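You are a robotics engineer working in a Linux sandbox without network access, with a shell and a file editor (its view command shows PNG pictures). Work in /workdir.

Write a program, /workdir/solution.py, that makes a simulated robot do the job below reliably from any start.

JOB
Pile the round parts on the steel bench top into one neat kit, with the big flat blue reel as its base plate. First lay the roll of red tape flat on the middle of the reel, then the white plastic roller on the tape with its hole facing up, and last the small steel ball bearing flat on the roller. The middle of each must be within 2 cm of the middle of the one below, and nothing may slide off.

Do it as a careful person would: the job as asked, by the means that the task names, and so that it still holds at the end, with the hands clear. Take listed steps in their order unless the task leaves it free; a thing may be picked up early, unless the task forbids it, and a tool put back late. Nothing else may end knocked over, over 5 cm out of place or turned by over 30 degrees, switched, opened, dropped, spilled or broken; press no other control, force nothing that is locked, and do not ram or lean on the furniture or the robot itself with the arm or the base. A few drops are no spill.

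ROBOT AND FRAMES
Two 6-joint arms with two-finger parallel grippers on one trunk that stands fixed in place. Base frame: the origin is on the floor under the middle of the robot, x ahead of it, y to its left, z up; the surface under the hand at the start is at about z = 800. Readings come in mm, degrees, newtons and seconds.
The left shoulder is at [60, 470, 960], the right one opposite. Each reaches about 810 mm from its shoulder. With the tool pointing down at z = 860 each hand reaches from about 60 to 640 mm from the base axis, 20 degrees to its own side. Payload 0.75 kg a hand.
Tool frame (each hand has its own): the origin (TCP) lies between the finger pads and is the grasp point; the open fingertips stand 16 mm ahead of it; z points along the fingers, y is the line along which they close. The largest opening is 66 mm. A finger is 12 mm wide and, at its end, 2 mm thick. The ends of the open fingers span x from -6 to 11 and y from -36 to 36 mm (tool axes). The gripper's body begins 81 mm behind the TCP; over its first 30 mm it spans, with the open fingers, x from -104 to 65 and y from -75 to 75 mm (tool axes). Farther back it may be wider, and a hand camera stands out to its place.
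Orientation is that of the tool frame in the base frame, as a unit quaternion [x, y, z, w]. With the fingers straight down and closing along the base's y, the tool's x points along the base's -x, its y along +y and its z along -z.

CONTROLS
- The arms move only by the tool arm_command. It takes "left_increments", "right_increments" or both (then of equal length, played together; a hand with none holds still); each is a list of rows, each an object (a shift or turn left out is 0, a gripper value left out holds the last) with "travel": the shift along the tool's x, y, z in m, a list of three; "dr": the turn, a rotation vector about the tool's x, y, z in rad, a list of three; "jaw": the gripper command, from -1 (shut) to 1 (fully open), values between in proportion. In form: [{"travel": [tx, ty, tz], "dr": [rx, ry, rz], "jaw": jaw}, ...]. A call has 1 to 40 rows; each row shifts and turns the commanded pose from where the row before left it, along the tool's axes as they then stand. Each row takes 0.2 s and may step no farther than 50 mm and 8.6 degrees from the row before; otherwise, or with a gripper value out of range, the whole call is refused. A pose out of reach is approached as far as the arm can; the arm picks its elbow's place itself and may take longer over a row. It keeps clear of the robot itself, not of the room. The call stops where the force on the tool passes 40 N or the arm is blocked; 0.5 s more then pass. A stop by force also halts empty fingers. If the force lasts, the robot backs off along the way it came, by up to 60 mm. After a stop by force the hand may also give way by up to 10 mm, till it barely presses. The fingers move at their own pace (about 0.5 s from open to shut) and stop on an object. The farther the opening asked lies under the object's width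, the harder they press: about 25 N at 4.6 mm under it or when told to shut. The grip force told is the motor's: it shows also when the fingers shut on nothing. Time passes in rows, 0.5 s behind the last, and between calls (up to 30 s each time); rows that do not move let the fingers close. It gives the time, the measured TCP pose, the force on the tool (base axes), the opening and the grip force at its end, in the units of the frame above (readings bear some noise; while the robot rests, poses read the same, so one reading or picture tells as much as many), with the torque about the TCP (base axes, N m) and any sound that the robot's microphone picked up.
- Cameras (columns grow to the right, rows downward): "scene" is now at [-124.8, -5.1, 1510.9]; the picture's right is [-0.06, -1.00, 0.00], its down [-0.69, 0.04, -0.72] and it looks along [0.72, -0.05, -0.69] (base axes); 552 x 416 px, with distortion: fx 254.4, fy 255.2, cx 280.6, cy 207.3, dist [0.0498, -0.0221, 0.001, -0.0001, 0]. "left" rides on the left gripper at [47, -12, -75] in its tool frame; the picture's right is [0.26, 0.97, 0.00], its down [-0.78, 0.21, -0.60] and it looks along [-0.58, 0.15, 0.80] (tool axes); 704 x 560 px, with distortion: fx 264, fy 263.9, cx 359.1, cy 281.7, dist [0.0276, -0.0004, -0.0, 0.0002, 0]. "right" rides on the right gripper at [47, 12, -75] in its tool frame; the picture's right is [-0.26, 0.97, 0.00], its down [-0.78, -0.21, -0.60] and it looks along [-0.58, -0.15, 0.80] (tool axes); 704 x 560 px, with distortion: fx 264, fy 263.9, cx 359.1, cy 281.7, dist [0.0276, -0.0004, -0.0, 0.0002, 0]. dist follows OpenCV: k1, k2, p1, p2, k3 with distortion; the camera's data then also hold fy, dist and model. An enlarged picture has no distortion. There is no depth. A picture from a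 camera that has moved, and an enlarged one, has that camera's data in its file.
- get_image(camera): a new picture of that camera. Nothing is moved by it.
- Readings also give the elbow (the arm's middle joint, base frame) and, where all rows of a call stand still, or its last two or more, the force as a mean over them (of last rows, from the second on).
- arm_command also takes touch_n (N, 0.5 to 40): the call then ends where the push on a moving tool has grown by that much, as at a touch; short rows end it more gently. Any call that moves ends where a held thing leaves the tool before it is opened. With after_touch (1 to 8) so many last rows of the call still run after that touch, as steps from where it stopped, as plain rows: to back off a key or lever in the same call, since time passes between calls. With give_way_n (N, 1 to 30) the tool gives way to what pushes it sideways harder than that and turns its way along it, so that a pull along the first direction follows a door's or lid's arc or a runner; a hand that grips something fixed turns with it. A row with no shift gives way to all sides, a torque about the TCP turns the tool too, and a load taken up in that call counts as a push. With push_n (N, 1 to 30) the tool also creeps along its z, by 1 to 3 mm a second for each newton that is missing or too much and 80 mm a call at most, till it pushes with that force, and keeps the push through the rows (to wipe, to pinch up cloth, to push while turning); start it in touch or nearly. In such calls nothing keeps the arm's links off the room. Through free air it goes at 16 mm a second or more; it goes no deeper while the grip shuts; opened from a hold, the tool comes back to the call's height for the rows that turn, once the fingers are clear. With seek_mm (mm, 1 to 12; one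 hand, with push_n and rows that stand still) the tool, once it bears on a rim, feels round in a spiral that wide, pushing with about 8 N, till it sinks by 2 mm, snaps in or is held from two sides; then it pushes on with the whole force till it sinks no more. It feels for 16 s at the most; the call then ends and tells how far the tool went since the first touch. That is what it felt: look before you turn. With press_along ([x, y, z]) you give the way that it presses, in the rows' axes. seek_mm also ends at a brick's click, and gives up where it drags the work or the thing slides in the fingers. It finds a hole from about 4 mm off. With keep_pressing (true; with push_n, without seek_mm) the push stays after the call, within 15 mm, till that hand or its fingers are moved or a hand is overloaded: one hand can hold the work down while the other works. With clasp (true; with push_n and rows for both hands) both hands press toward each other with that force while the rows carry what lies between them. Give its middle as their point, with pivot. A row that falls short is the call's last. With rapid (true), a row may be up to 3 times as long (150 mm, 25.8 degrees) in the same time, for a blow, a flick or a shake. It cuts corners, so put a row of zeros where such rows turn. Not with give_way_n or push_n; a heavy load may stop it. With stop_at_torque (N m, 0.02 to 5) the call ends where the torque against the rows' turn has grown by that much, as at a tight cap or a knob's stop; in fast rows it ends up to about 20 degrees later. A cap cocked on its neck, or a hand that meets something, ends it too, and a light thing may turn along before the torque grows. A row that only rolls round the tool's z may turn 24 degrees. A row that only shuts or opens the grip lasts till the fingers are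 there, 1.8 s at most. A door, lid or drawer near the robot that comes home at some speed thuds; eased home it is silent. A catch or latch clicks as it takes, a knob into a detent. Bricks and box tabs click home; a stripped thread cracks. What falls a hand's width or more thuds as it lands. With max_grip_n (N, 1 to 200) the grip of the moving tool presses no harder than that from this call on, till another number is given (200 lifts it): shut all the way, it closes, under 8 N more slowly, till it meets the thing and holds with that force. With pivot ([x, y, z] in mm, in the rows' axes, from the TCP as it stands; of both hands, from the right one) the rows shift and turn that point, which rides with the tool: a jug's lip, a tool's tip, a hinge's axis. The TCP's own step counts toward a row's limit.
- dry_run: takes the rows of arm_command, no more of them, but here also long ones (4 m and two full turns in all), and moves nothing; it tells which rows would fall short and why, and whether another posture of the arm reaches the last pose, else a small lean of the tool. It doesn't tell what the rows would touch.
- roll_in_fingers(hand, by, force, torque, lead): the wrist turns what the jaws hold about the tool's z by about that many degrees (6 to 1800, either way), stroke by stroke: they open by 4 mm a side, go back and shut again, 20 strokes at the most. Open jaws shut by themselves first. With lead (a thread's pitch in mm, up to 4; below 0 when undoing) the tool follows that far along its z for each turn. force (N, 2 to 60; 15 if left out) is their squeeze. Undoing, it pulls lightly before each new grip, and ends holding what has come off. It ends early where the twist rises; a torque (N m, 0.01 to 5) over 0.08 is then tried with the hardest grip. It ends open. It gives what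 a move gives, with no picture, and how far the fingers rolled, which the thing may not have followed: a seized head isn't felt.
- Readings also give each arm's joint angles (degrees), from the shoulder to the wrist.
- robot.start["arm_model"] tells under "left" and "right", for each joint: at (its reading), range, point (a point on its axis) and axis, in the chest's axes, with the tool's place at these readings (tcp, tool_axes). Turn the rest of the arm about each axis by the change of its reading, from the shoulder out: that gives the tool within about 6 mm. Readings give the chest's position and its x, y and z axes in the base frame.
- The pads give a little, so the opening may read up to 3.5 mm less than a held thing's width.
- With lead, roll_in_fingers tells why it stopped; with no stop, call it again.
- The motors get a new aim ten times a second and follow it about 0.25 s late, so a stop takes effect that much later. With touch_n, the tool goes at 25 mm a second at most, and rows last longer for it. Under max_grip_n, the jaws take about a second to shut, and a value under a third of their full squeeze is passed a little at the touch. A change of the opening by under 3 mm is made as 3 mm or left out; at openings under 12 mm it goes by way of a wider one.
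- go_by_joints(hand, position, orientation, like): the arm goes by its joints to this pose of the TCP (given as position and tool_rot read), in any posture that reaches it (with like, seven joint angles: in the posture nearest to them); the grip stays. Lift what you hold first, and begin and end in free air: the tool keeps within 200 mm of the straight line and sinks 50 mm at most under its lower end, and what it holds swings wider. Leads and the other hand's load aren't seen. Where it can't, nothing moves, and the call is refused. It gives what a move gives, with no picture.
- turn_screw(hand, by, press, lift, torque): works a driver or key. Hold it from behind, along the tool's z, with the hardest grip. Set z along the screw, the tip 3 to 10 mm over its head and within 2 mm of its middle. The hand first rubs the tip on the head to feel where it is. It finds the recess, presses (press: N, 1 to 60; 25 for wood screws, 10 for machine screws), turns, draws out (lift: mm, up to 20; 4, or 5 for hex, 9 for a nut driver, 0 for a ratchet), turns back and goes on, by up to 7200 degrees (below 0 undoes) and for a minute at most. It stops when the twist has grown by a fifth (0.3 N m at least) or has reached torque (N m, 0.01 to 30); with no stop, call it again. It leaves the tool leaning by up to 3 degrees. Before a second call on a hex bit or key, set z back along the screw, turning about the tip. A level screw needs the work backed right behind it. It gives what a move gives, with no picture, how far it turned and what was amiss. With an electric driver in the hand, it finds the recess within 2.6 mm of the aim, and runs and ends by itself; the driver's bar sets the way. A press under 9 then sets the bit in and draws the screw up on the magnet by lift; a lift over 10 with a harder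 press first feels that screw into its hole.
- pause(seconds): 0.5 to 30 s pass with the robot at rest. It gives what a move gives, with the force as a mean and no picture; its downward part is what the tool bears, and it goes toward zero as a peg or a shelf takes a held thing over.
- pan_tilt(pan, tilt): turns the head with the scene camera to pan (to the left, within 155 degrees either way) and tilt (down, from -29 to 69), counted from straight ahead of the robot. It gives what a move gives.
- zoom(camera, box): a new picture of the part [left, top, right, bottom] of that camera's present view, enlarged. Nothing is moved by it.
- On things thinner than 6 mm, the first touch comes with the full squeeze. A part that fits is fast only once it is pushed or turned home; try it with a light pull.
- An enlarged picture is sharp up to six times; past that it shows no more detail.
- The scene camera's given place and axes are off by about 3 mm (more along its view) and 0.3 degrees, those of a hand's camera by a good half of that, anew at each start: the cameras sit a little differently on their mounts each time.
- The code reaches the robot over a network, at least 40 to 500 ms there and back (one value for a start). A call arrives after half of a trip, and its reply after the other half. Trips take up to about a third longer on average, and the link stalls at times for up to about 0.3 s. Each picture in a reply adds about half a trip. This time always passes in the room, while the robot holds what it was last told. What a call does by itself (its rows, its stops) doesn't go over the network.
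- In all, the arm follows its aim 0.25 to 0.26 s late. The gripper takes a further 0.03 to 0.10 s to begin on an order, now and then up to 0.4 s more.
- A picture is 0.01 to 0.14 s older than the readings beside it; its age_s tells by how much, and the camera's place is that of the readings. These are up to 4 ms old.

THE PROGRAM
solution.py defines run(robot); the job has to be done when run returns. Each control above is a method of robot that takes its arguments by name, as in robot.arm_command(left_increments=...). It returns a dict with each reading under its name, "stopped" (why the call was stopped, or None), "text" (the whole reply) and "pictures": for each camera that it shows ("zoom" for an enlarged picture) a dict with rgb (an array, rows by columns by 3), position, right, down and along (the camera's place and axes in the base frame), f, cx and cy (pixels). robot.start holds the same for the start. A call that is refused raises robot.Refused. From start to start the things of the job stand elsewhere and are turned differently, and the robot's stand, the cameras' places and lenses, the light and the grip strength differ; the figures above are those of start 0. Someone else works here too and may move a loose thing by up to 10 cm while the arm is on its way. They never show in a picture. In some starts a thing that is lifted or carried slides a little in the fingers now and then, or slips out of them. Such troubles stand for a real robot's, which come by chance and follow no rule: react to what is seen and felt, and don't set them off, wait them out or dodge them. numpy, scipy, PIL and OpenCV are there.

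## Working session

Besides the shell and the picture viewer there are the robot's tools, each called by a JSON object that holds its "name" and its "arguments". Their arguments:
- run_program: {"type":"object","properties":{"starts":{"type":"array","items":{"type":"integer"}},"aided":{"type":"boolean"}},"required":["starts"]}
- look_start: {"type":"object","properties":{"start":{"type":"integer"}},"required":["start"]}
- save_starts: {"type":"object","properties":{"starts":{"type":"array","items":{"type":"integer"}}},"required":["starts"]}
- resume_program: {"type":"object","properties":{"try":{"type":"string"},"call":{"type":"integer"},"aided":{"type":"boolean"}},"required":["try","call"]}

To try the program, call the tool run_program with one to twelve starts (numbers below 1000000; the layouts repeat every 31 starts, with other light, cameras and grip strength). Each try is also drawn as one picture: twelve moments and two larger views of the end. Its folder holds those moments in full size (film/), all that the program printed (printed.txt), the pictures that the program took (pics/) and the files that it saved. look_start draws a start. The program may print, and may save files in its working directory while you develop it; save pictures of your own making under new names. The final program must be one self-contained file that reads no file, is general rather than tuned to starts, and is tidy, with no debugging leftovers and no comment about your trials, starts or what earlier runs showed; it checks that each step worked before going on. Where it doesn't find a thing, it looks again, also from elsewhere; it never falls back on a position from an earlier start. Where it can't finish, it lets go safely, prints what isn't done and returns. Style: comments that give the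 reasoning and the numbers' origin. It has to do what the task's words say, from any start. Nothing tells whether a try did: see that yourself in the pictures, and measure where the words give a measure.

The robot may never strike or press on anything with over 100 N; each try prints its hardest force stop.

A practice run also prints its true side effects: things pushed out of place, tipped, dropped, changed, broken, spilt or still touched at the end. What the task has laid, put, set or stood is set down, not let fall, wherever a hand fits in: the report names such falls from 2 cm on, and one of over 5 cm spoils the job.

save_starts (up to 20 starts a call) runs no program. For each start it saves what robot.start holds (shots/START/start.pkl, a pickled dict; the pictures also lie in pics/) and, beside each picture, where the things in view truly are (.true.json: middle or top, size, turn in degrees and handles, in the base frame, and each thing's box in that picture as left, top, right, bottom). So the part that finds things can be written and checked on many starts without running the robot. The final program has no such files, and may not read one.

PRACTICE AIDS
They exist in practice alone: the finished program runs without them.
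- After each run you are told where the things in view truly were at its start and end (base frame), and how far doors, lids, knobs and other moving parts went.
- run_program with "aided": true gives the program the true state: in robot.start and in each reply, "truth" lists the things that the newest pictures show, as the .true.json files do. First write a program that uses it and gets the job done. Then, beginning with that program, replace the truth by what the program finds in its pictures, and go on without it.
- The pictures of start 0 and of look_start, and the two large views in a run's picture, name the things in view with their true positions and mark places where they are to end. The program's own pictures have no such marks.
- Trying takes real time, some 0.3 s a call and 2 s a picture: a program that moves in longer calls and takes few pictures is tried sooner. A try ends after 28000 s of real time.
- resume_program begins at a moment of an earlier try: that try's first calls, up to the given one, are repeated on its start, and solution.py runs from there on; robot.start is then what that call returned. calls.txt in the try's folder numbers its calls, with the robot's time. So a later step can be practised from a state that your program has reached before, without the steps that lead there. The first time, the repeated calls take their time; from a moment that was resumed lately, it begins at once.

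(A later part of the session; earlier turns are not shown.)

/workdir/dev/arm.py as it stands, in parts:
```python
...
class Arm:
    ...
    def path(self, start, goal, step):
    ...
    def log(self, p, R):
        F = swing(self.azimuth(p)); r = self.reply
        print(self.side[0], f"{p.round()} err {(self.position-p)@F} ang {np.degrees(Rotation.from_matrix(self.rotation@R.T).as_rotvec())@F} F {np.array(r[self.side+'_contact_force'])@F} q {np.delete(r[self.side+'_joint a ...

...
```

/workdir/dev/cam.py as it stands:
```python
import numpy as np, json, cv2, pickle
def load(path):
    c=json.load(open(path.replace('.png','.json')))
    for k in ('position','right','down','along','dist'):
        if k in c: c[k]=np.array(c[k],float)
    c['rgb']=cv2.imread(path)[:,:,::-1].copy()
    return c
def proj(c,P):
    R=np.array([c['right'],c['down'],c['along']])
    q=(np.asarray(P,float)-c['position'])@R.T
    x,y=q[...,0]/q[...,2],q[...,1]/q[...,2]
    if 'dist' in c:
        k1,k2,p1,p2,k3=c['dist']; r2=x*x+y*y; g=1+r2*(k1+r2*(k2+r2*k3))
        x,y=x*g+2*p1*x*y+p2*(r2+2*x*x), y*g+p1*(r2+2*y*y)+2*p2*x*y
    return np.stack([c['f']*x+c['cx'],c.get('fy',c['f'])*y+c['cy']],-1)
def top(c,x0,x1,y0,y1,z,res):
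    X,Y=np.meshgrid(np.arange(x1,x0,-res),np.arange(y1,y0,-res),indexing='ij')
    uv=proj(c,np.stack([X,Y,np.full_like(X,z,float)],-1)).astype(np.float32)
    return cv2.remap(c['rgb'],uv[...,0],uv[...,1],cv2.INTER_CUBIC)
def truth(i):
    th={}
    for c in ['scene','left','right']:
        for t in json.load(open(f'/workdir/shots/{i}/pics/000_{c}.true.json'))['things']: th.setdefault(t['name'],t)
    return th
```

View /tmp/a.png

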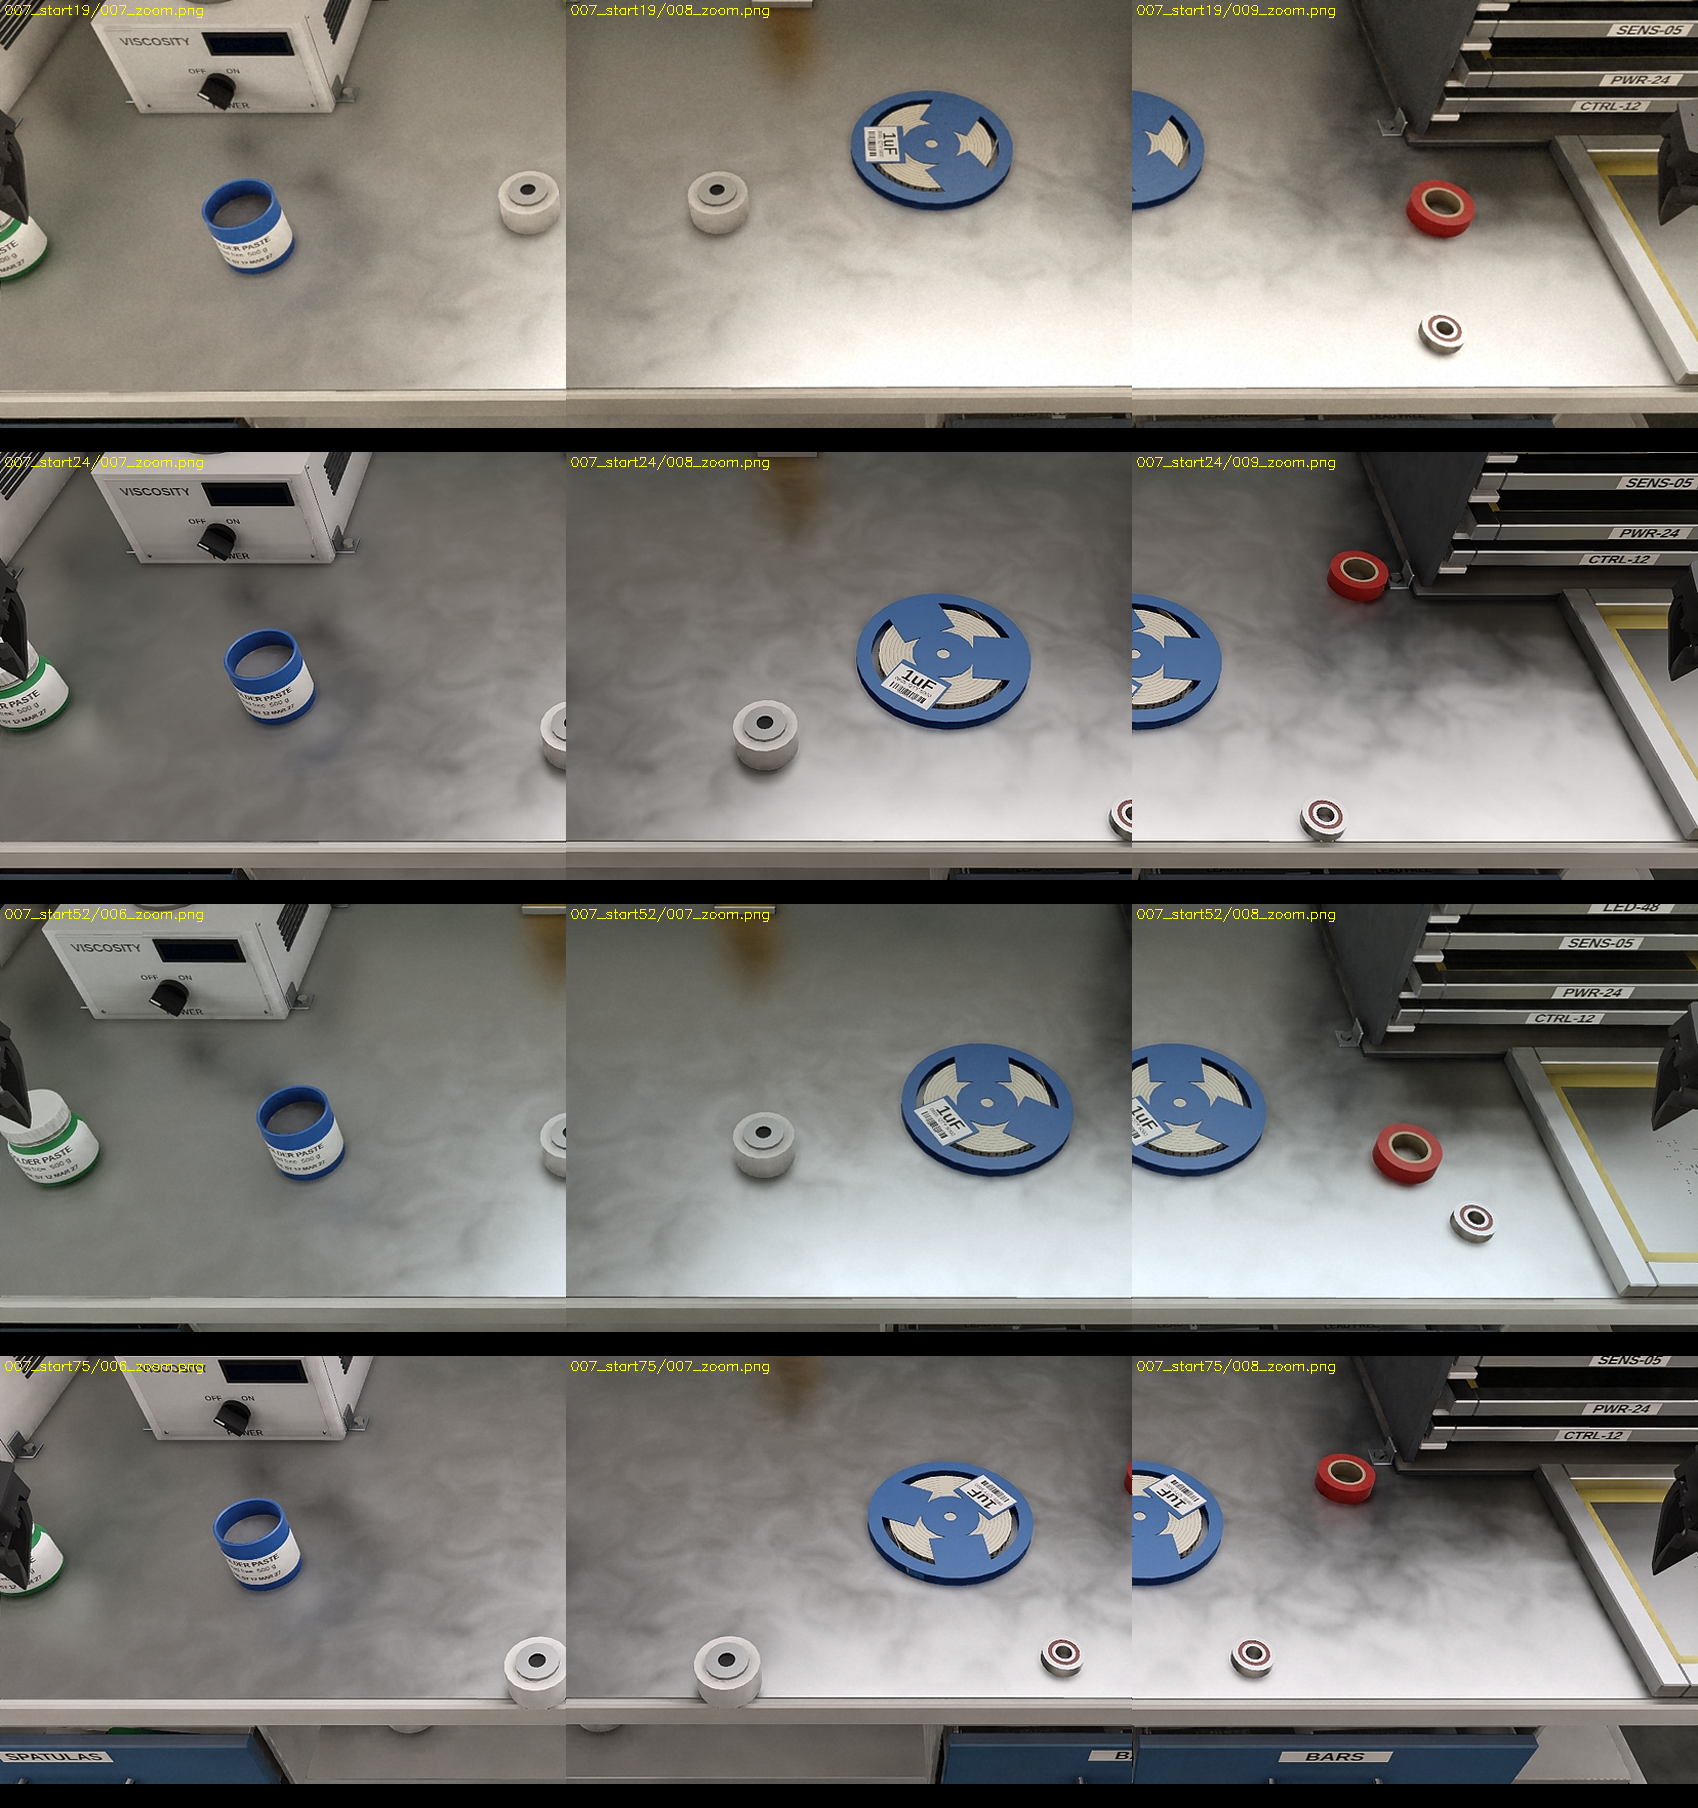

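```bash
cd /workdir; cat > dev/p1_vision.py <<'EOF'
"""Pile tape, roller and bearing on the reel.

The head camera surveys the bench and tells what is to be done next. The arm's readings are
millimetres and degrees off, while the gripper is only 4 mm wider than the tape, so every
grasp and set-down is steered by the hand's own camera: the parts are cylinders of known
size, and one picture of their rims gives their place and the hand's true lean.
Lengths are in mm, in the base frame unless a name says otherwise.
"""
from collections import namedtuple

import cv2
import numpy as np
from scipy.spatial.transform import Rotation

BENCH = 800.0  # height of the bench top, from the robot's description
UP = np.array([0.0, 0.0, 1.0])


class Trouble(Exception):
    """A step did not work: the hands withdraw and the bench is surveyed anew."""


def unit(v):
    return v / np.linalg.norm(v, axis=-1, keepdims=True)


def turn(rotvec):
    return Rotation.from_rotvec(rotvec).as_matrix()


def rotvec_of(matrix):
    return Rotation.from_matrix(matrix).as_rotvec()


def turn_between(a, b):
    """The smallest rotation that takes the unit vector a to b."""
    axis = np.cross(a, b)
    sine = np.linalg.norm(axis)
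    return turn(axis / (sine + 1e-12) * np.arctan2(sine, a @ b))


def apart(a, b):
    """Horizontal distance."""
    return np.linalg.norm((a - b)[..., :2], axis=-1)


def slope(axis):
    """Degrees between an axis and the vertical."""
    return np.degrees(np.arccos(np.clip(axis[2], -1, 1)))


# ---------------------------------------------------------------------------- the parts

# A circular edge of a part. It lies `far` below the top face on the side away from the camera
# and `near` below it on the camera's side (a silhouette changes to the bottom rim there; None:
# not usable). Going outward, the picture's `plane` rises (sign 1), falls (-1) or does either (0).
Rim = namedtuple('Rim', 'radius far near plane sign')
# The median of `plane` on a circle of the top face, as a share of the brightness there.
Tint = namedtuple('Tint', 'radius plane low high')
# tip_gap: the fingertips stay this far above the part's underside, and so pinch it about at
# its middle. pinch: the part's axis crosses the pads this far ahead of the TCP.
Part = namedtuple('Part', 'name radius height rims tints tip_gap pinch')
# The middle of a part's top face, and the direction in which that face looks.
Seen = namedtuple('Seen', 'top axis')

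# All sizes were measured in enlarged pictures; each part's most telling rim comes first.
REEL = Part('reel', 88.7, 12.0,
            (Rim(88.7, 0, 12, 'blue', -1), Rim(6.3, 0, 0, 'blue', 1)),
            (Tint(81, 'blue', 0.15, 9),), None, None)
TAPE = Part('tape', 31.0, 19.0,
            (Rim(20.4, 0, 0, 'red', 1), Rim(17.25, 0, 0, 'light', 1), Rim(30.9, 0, 19, 'red', -1)),
            (Tint(26, 'red', 0.3, 9),), 4.0, 8.0)
ROLLER = Part('roller', 29.8, 33.0,
              (Rim(7.7, 0, 0, 'light', 1), Rim(20.1, 0, None, 'light', 0), Rim(29.8, 3, 33, 'light', 0)),
              (Tint(12.8, 'red', -0.07, 0.07), Tint(12.8, 'blue', -0.12, 0.12)), 9.0, 6.0)
BEARING = Part('bearing', 20.0, 12.0,
               (Rim(14.7, 0, 0, 'red', -1), Rim(11.0, 0, 0, 'red', 1), Rim(7.6, 0, 0, 'light', 1)),
               (Tint(12.8, 'red', 0.1, 9), Tint(17.5, 'red', -9, 0.12)), 2.0, 11.0)
KIT = (REEL, TAPE, ROLLER, BEARING)

ANGLES = np.linspace(0, 2 * np.pi, 72, endpoint=False)
CIRCLE = np.stack([np.cos(ANGLES), np.sin(ANGLES), 0 * ANGLES], 1)


# ---------------------------------------------------------------------------- pictures

class View:
    """A picture, split into brightness, redness and blueness, with its camera."""

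    def __init__(self, picture):
        self.origin = np.array(picture['position'], float)
        self.axes = turn(rotvec_of(np.array([picture[k] for k in ('right', 'down', 'along')])))
        self.focal = np.array([picture['f'], picture.get('fy', picture['f'])])
        self.centre = np.array([picture['cx'], picture['cy']])
        self.distortion = picture.get('dist', np.zeros(5))
        rgb = cv2.GaussianBlur(np.asarray(picture['rgb'], np.float32), (0, 0), 0.8)
        self.size = np.array(rgb.shape[1::-1])
        # Most of what is neither dark, burnt out nor strongly coloured is the grey bench,
        # so its median colour is the camera's cast.
        some = rgb[::4, ::4].reshape(-1, 3)
        low, high = some.min(1), some.max(1)
        grey = some[(low > 0.72 * high) & (low > 50) & (high < 245)]
        if len(grey) > 100:
            rgb /= np.median(grey / grey.mean(1, keepdims=True), 0)
        r, g, b = cv2.split(rgb)
        self.planes = {'light': (r + g + b) / 3, 'red': r - g, 'blue': b - r}

    def project(self, points):
        q = (points - self.origin) @ self.axes.T
        depth = np.maximum(q[..., 2], 1.0)
        x, y = np.clip(q[..., 0] / depth, -2, 2), np.clip(q[..., 1] / depth, -2, 2)
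        k1, k2, p1, p2, k3 = self.distortion
        rr = x * x + y * y
        gain = 1 + rr * (k1 + rr * (k2 + rr * k3))
        xy = np.stack([x * gain + 2 * p1 * x * y + p2 * (rr + 2 * x * x),
                       y * gain + 2 * p2 * x * y + p1 * (rr + 2 * y * y)], -1)
        return xy * self.focal + self.centre

    def shows(self, pixels):
        return np.all((pixels >= 1) & (pixels <= self.size - 2), -1)

    def sample(self, plane, pixels):
        return cv2.remap(self.planes[plane], pixels.astype(np.float32), None, cv2.INTER_LINEAR,
                         borderMode=cv2.BORDER_REPLICATE)

    def at_height(self, point, z):
        """Where the line of sight through a point has the height z."""
        ray = point - self.origin
        return self.origin + ray * (z - self.origin[2]) / ray[2]


def find_edges(view, points, along, outward, plane, sign, reach):
    """Look across an outline, `reach` pixels to each side, for the edge that belongs to it.

    Gives the outline's normals in the picture, the edges' offsets along them and their weights.
    """
    pixels = view.project(points)
    normal = unit(view.project(points + 0.2 * along) - pixels)[:, ::-1] * [1, -1]
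    normal *= np.where(np.sum(normal * (view.project(points + 0.2 * outward) - pixels), 1) < 0, -1, 1)[:, None]
    steps = np.arange(-np.ceil(reach) - 1.5, np.ceil(reach) + 1.6, 0.5)
    lines = pixels[:, None] + steps[:, None] * normal[:, None]
    profile = view.sample(plane, lines)
    change = (profile[:, 4:] - profile[:, :-4]) / (view.sample('light', lines).max(1, keepdims=True) + 20)
    change = change * sign if sign else abs(change)
    before, here, after, at = change[:, :-2], change[:, 1:-1], change[:, 2:], steps[3:-3]
    peaks = here * ((here >= before) & (here > after))
    best = np.arange(len(points)), np.argmax(peaks * np.exp(-0.5 * (at / reach) ** 2), 1)
    curve = np.minimum(before[best] - 2 * here[best] + after[best], -1e-9)
    offset = at[best[1]] + np.clip(0.25 * (before[best] - after[best]) / curve, -0.5, 0.5)
    # Grain makes changes of up to about 2 % of the brightness; from 10 % on an edge is sure.
    weight = np.minimum(peaks[best] / 0.1, 1) * (peaks[best] > 0.025) * view.shows(pixels)
    return normal, offset, weight


def edge_step(view, points, moves, edges, spread, drift, reach):
    """One robust least-squares step that brings an outline onto its edges.

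    moves: how the points shift per unit of each unknown; spread: how far each unknown may be
    from its first guess; drift: how far it is by now. Gives the step and the misses in pixels.
    """
    normal, offset, weight = edges
    pixels = view.project(points)
    gain = np.stack([np.sum((view.project(points + 0.1 * m) - pixels) * normal, 1) / 0.1 for m in moves], 1)
    prior = 1 / np.asarray(spread, float) ** 2
    step = np.zeros(len(moves))
    for width in (reach / 2, reach / 3, reach / 4):
        trust = weight / (1 + ((offset - gain @ step) / max(width, 0.6)) ** 2) ** 2
        step = np.linalg.solve((gain.T * trust) @ gain + np.diag(prior), gain.T @ (trust * offset) - prior * drift)
    return step, np.where(weight > 0, abs(offset - gain @ step), np.inf)


def fit(view, rims, guess, spread, reaches=(6, 4, 3, 2, 1.5, 1, 1)):
    """Fit a part's rims to a picture; spread is (mm sideways, mm in height, degrees of tilt).

    Gives the pose and, for each rim, the share of it that lies on an edge.
    """
    top, axis = guess
    for reach in reaches:
        frame = turn_between(UP, axis)
        per_mm = view.focal[0] / np.linalg.norm(top - view.origin)
        pixels = max(2.5, reach * per_mm)
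        spokes, edges = [], []
        for rim in rims:
            out = CIRCLE @ frame.T
            facing = out @ (view.origin - top) > rim.radius
            if rim.near is None:
                out, facing = out[~facing], facing[~facing]
            spokes.append(rim.radius * out - np.where(facing, rim.near or 0, rim.far)[:, None] * axis)
            edges.append(find_edges(view, top + spokes[-1], np.cross(axis, out), out, rim.plane, rim.sign, pixels))
        every, sideways = np.vstack(spokes), frame.T[:2]
        moves = [*np.eye(3), *(np.cross(s, every) * np.radians(1) for s in sideways)]
        drift = np.r_[top - guess.top, np.degrees(sideways @ np.cross(guess.axis, axis))]
        step, miss = edge_step(view, top + every, moves, [np.concatenate(e) for e in zip(*edges)],
                               np.repeat(spread, (2, 1, 2)), drift, pixels)
        top, axis = top + step[:3], turn(np.radians(step[3:]) @ sideways) @ axis
    hits = np.split(miss < max(1.0, 0.35 * per_mm), np.cumsum([len(s) for s in spokes])[:-1])
    return Seen(top, axis), np.array([h.mean() for h in hits])


def ring_search(view, part, around, span):
    """Places in the plane of `around`, within span, whose edges run like the part's top face."""
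    cell = 3.0 if part is REEL else 1.0
    counts = ((np.broadcast_to(span, 2) + part.radius) / cell).astype(int) + 4
    x, y = np.meshgrid(*(np.arange(-n, n + 1) * cell for n in counts), indexing='ij')
    grid = around.top + np.stack([x, y, 0 * x], -1) @ turn_between(UP, around.axis).T
    pixels = view.project(grid)
    grain = 0.025 * (cv2.dilate(view.sample('light', pixels), np.ones((5, 5))) + 20)
    rims = [rim for rim in part.rims if rim.sign]
    score = np.zeros(x.shape, np.float32)
    for rim in rims:
        # Gradients are scaled to unit length, so a whole faint ring beats a piece of a strong one.
        gx, gy = np.gradient(cv2.GaussianBlur(view.sample(rim.plane, pixels), (0, 0), 0.9))
        scale = (view.shows(pixels) / np.sqrt(gx * gx + gy * gy + grain * grain)).astype(np.float32)
        n = int(rim.radius / cell) + 3
        kx, ky = np.mgrid[-n:n + 1, -n:n + 1]
        rho = np.hypot(kx, ky) + 1e-6
        ring = np.exp(-0.5 * ((rho - rim.radius / cell) / 0.7) ** 2)
        ring *= rim.sign * rim.radius / (sum(r.radius for r in rims) * ring.sum() * rho)
        score += cv2.filter2D(gx * scale, -1, ring * kx) + cv2.filter2D(gy * scale, -1, ring * ky)
    peaks = score == cv2.dilate(score, np.ones((11, 11)))
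    return [(score[peaks][i], Seen(grid[peaks][i], around.axis)) for i in np.argsort(-score[peaks])[:5]]


def has_colours(view, part, seen):
    def on_circle(plane, radius):
        pixels = view.project(seen.top + radius * CIRCLE @ turn_between(UP, seen.axis).T)
        shown = view.shows(pixels)
        return np.median(view.sample(plane, pixels[None])[0][shown]) if shown.any() else np.nan

    if part is ROLLER and not on_circle('light', 4) < 0.6 * on_circle('light', 12):
        return False  # no dark hole in the hub
    return all(t.low < on_circle(t.plane, t.radius) / (on_circle('light', t.radius) + 10) < t.high
               for t in part.tints)


def recognise(view, part, guesses, spread):
    """The best fit from these guesses that has the part's rims and colours, or None."""
    best, best_share = None, 0
    for guess in guesses:
        seen, shares = fit(view, part.rims, guess, spread)
        # Fingers hide up to a third of a small part, and twice as much of the reel.
        enough = shares[0] > 0.3 if part is REEL else shares[0] > 0.55 and shares.mean() > 0.5
        if enough and shares.mean() > best_share and has_colours(view, part, seen):
            best, best_share = seen, shares.mean()
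    return best


def search(view, part, planes, span, spread):
    """Find a part anywhere within span in one of these planes."""
    found = sorted((f for plane in planes for f in ring_search(view, part, plane, span)), key=lambda f: -f[0])
    return recognise(view, part, [guess for _, guess in found[:8]], spread)


def stitch(tiles):
    """Join enlarged pictures that lie side by side; they share the camera's place and axes."""
    first, last = tiles[0], tiles[-1]
    height, width = first['rgb'].shape[:2]
    total = int((width - 2 - last['cx']) * first['f'] / last['f'] + first['cx'])
    rgb = np.zeros((height - 2, total, 3), np.float32)
    for tile in tiles:
        k = first['f'] / tile['f']
        shift = np.array([[k, 0, first['cx'] - k * tile['cx']], [0, k, first['cy'] - k * tile['cy']]])
        warped = cv2.warpAffine(tile['rgb'].astype(np.float32), shift, (total, height - 2),
                                flags=cv2.INTER_CUBIC, borderMode=cv2.BORDER_REPLICATE)
        # A slow blend, lest a seam be taken for the edge of a thing.
        share = 1 if tile is first else np.clip((np.arange(total) - shift[0, 2]) / 16, 0, 1)[:, None]
        rgb += share * (warped - rgb)
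    return View({**first, 'rgb': rgb})
EOF
cat > /tmp/t.py <<'EOF'
import sys,glob,time; sys.path.insert(0,'/workdir/dev')
from cam import load,truth
from p1_vision import *
np.set_printoptions(precision=2,suppress=True,linewidth=200)
N={'reel':'component reel','tape':'insulating tape','roller':'idler roller','bearing':'ball bearing'}
o=[]
for d in sorted(glob.glob('/workdir/runs/00[67]_*')):
    T=truth(int(d.split('start')[1])%31)
    v=stitch([load(f) for f in sorted(glob.glob(d+'/pics/*zoom.png'))])
    t0=time.time(); s=''
    for part in KIT:
        seen=search(v,part,[Seen(np.array([530,0,BENCH+part.height+h]),UP) for h in (0,45)],(260,560),(20,20,6))
        if seen is None: s+=f' {part.name} NONE'; continue
        _,sh=fit(v,part.rims,seen,(20,20,6),(1,))
        s+=f" | {part.name} {(v.at_height(seen.top,BENCH+part.height)[:2]-T[N[part.name]]['centre'][:2]).round(1)} dz {seen.top[2]-BENCH-part.height:.1f} {slope(seen.axis):.1f}d {sh}"
    print(d[-7:],s,round(time.time()-t0,1))
    L=np.log(cv2.GaussianBlur(v.planes['light'],(0,0),0.7)+25)
    g=np.hypot(*np.gradient(L)); lap=abs(cv2.Laplacian(L,-1))
    e=(g>0.022).astype(np.uint8)
    n,lab,st,_=cv2.connectedComponentsWithStats(e); e=(st[:,4]>=12)[lab]&(e>0)
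    im=np.dstack([v.planes['light']]*3).clip(0,255).astype(np.uint8); im[e]=(0,0,255); o.append(cv2.resize(im,(850,275),interpolation=cv2.INTER_AREA))
o.append(o[0]*0)
cv2.imwrite('/tmp/a.png',np.vstack([np.hstack(o[k:k+2]) for k in range(0,10,2)]))
EOF
python3 /tmp/t.py
```

```text
start15  | reel [2.4 6.1] dz 0.3 0.5d [0.9 1. ] | tape [1.8 5.6] dz -0.7 0.2d [1. 1. 1.] | roller [4.5 7.9] dz 3.6 1.3d [1.   0.92 1.  ] | bearing [1.6 5.5] dz -6.0 0.2d [1. 1. 1.] 1.5
start35  | reel [7.7 2.8] dz 3.9 0.5d [0.89 1.  ] | tape [7.4 1.6] dz 2.5 0.0d [1. 1. 1.] | roller [7.3 4.7] dz 4.6 1.5d [1.   0.86 1.  ] | bearing [5.1 1.4] dz -0.1 0.5d [1. 1. 1.] 1.4
start41  | reel [-6.3  1.6] dz -6.4 0.3d [0.85 1.  ] | tape [-4.6  3.1] dz -10.3 0.4d [1.   0.74 1.  ] | roller [-3.1  0.2] dz -3.1 1.7d [1.   0.92 1.  ] | bearing [-3.9  2.2] dz -8.9 0.4d [1. 1. 1.] 1.4
start19  | reel [7.5 4.5] dz -0.2 0.4d [0.89 1.  ] | tape [8.7 3.3] dz -0.1 0.5d [1. 1. 1.] | roller [6.8 4.7] dz 4.5 1.9d [1.   0.94 0.89] | bearing [7.6 3.1] dz -4.0 0.2d [1. 1. 1.] 1.3
start24  | reel [7.6 1.1] dz 5.6 0.5d [0.9 1. ] | tape [ 9.8 -2.8] dz 8.4 0.2d [1. 1. 1.] | roller [6.8 3.6] dz 9.3 1.1d [1.   0.97 0.93] | bearing [ 4.4 -0.3] dz 5.3 0.7d [1. 1. 1.] 1.4
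start43  | reel [4.6 3.4] dz -0.2 0.2d [0.94 1.  ] | tape [5.  2.9] dz 1.4 0.2d [1. 1. 1.] | roller [6.1 3.7] dz 1.8 1.5d [1.   0.95 1.  ] | bearing [3.8 3.2] dz -0.4 0.2d [1. 1. 1.] 1.4
start52  | reel [-0.   5.1] dz -2.4 0.4d [0.93 1.  ] | tape [-0.8  5.5] dz -3.3 0.3d [1. 1. 1.] | roller [1.5 5.1] dz 1.5 1.2d [1.   0.81 0.97] | bearing [-1.1  5.9] dz -5.6 0.6d [1. 1. 1.] 1.4
start60  | reel [-3.9 -2.3] dz -7.5 0.0d [0.92 1.  ] | tape [-7.9 -0.9] dz -7.8 0.5d [1. 1. 1.] | roller [-2.8 -4.3] dz -8.8 1.5d [1.   0.94 0.92] | bearing [-5.1  0.4] dz -6.8 0.2d [1. 1. 1.] 1.4
start75  | reel [4.2 2.8] dz -0.3 0.4d [0.97 1.  ] | tape [4.2 2.5] dz 1.0 0.2d [1. 1. 1.] | roller [4.3 3.4] dz 3.1 1.3d [1.   0.97 0.93] | bearing [3.5 2.5] dz -0.0 0.2d [1. 1. 1.] 1.3
```

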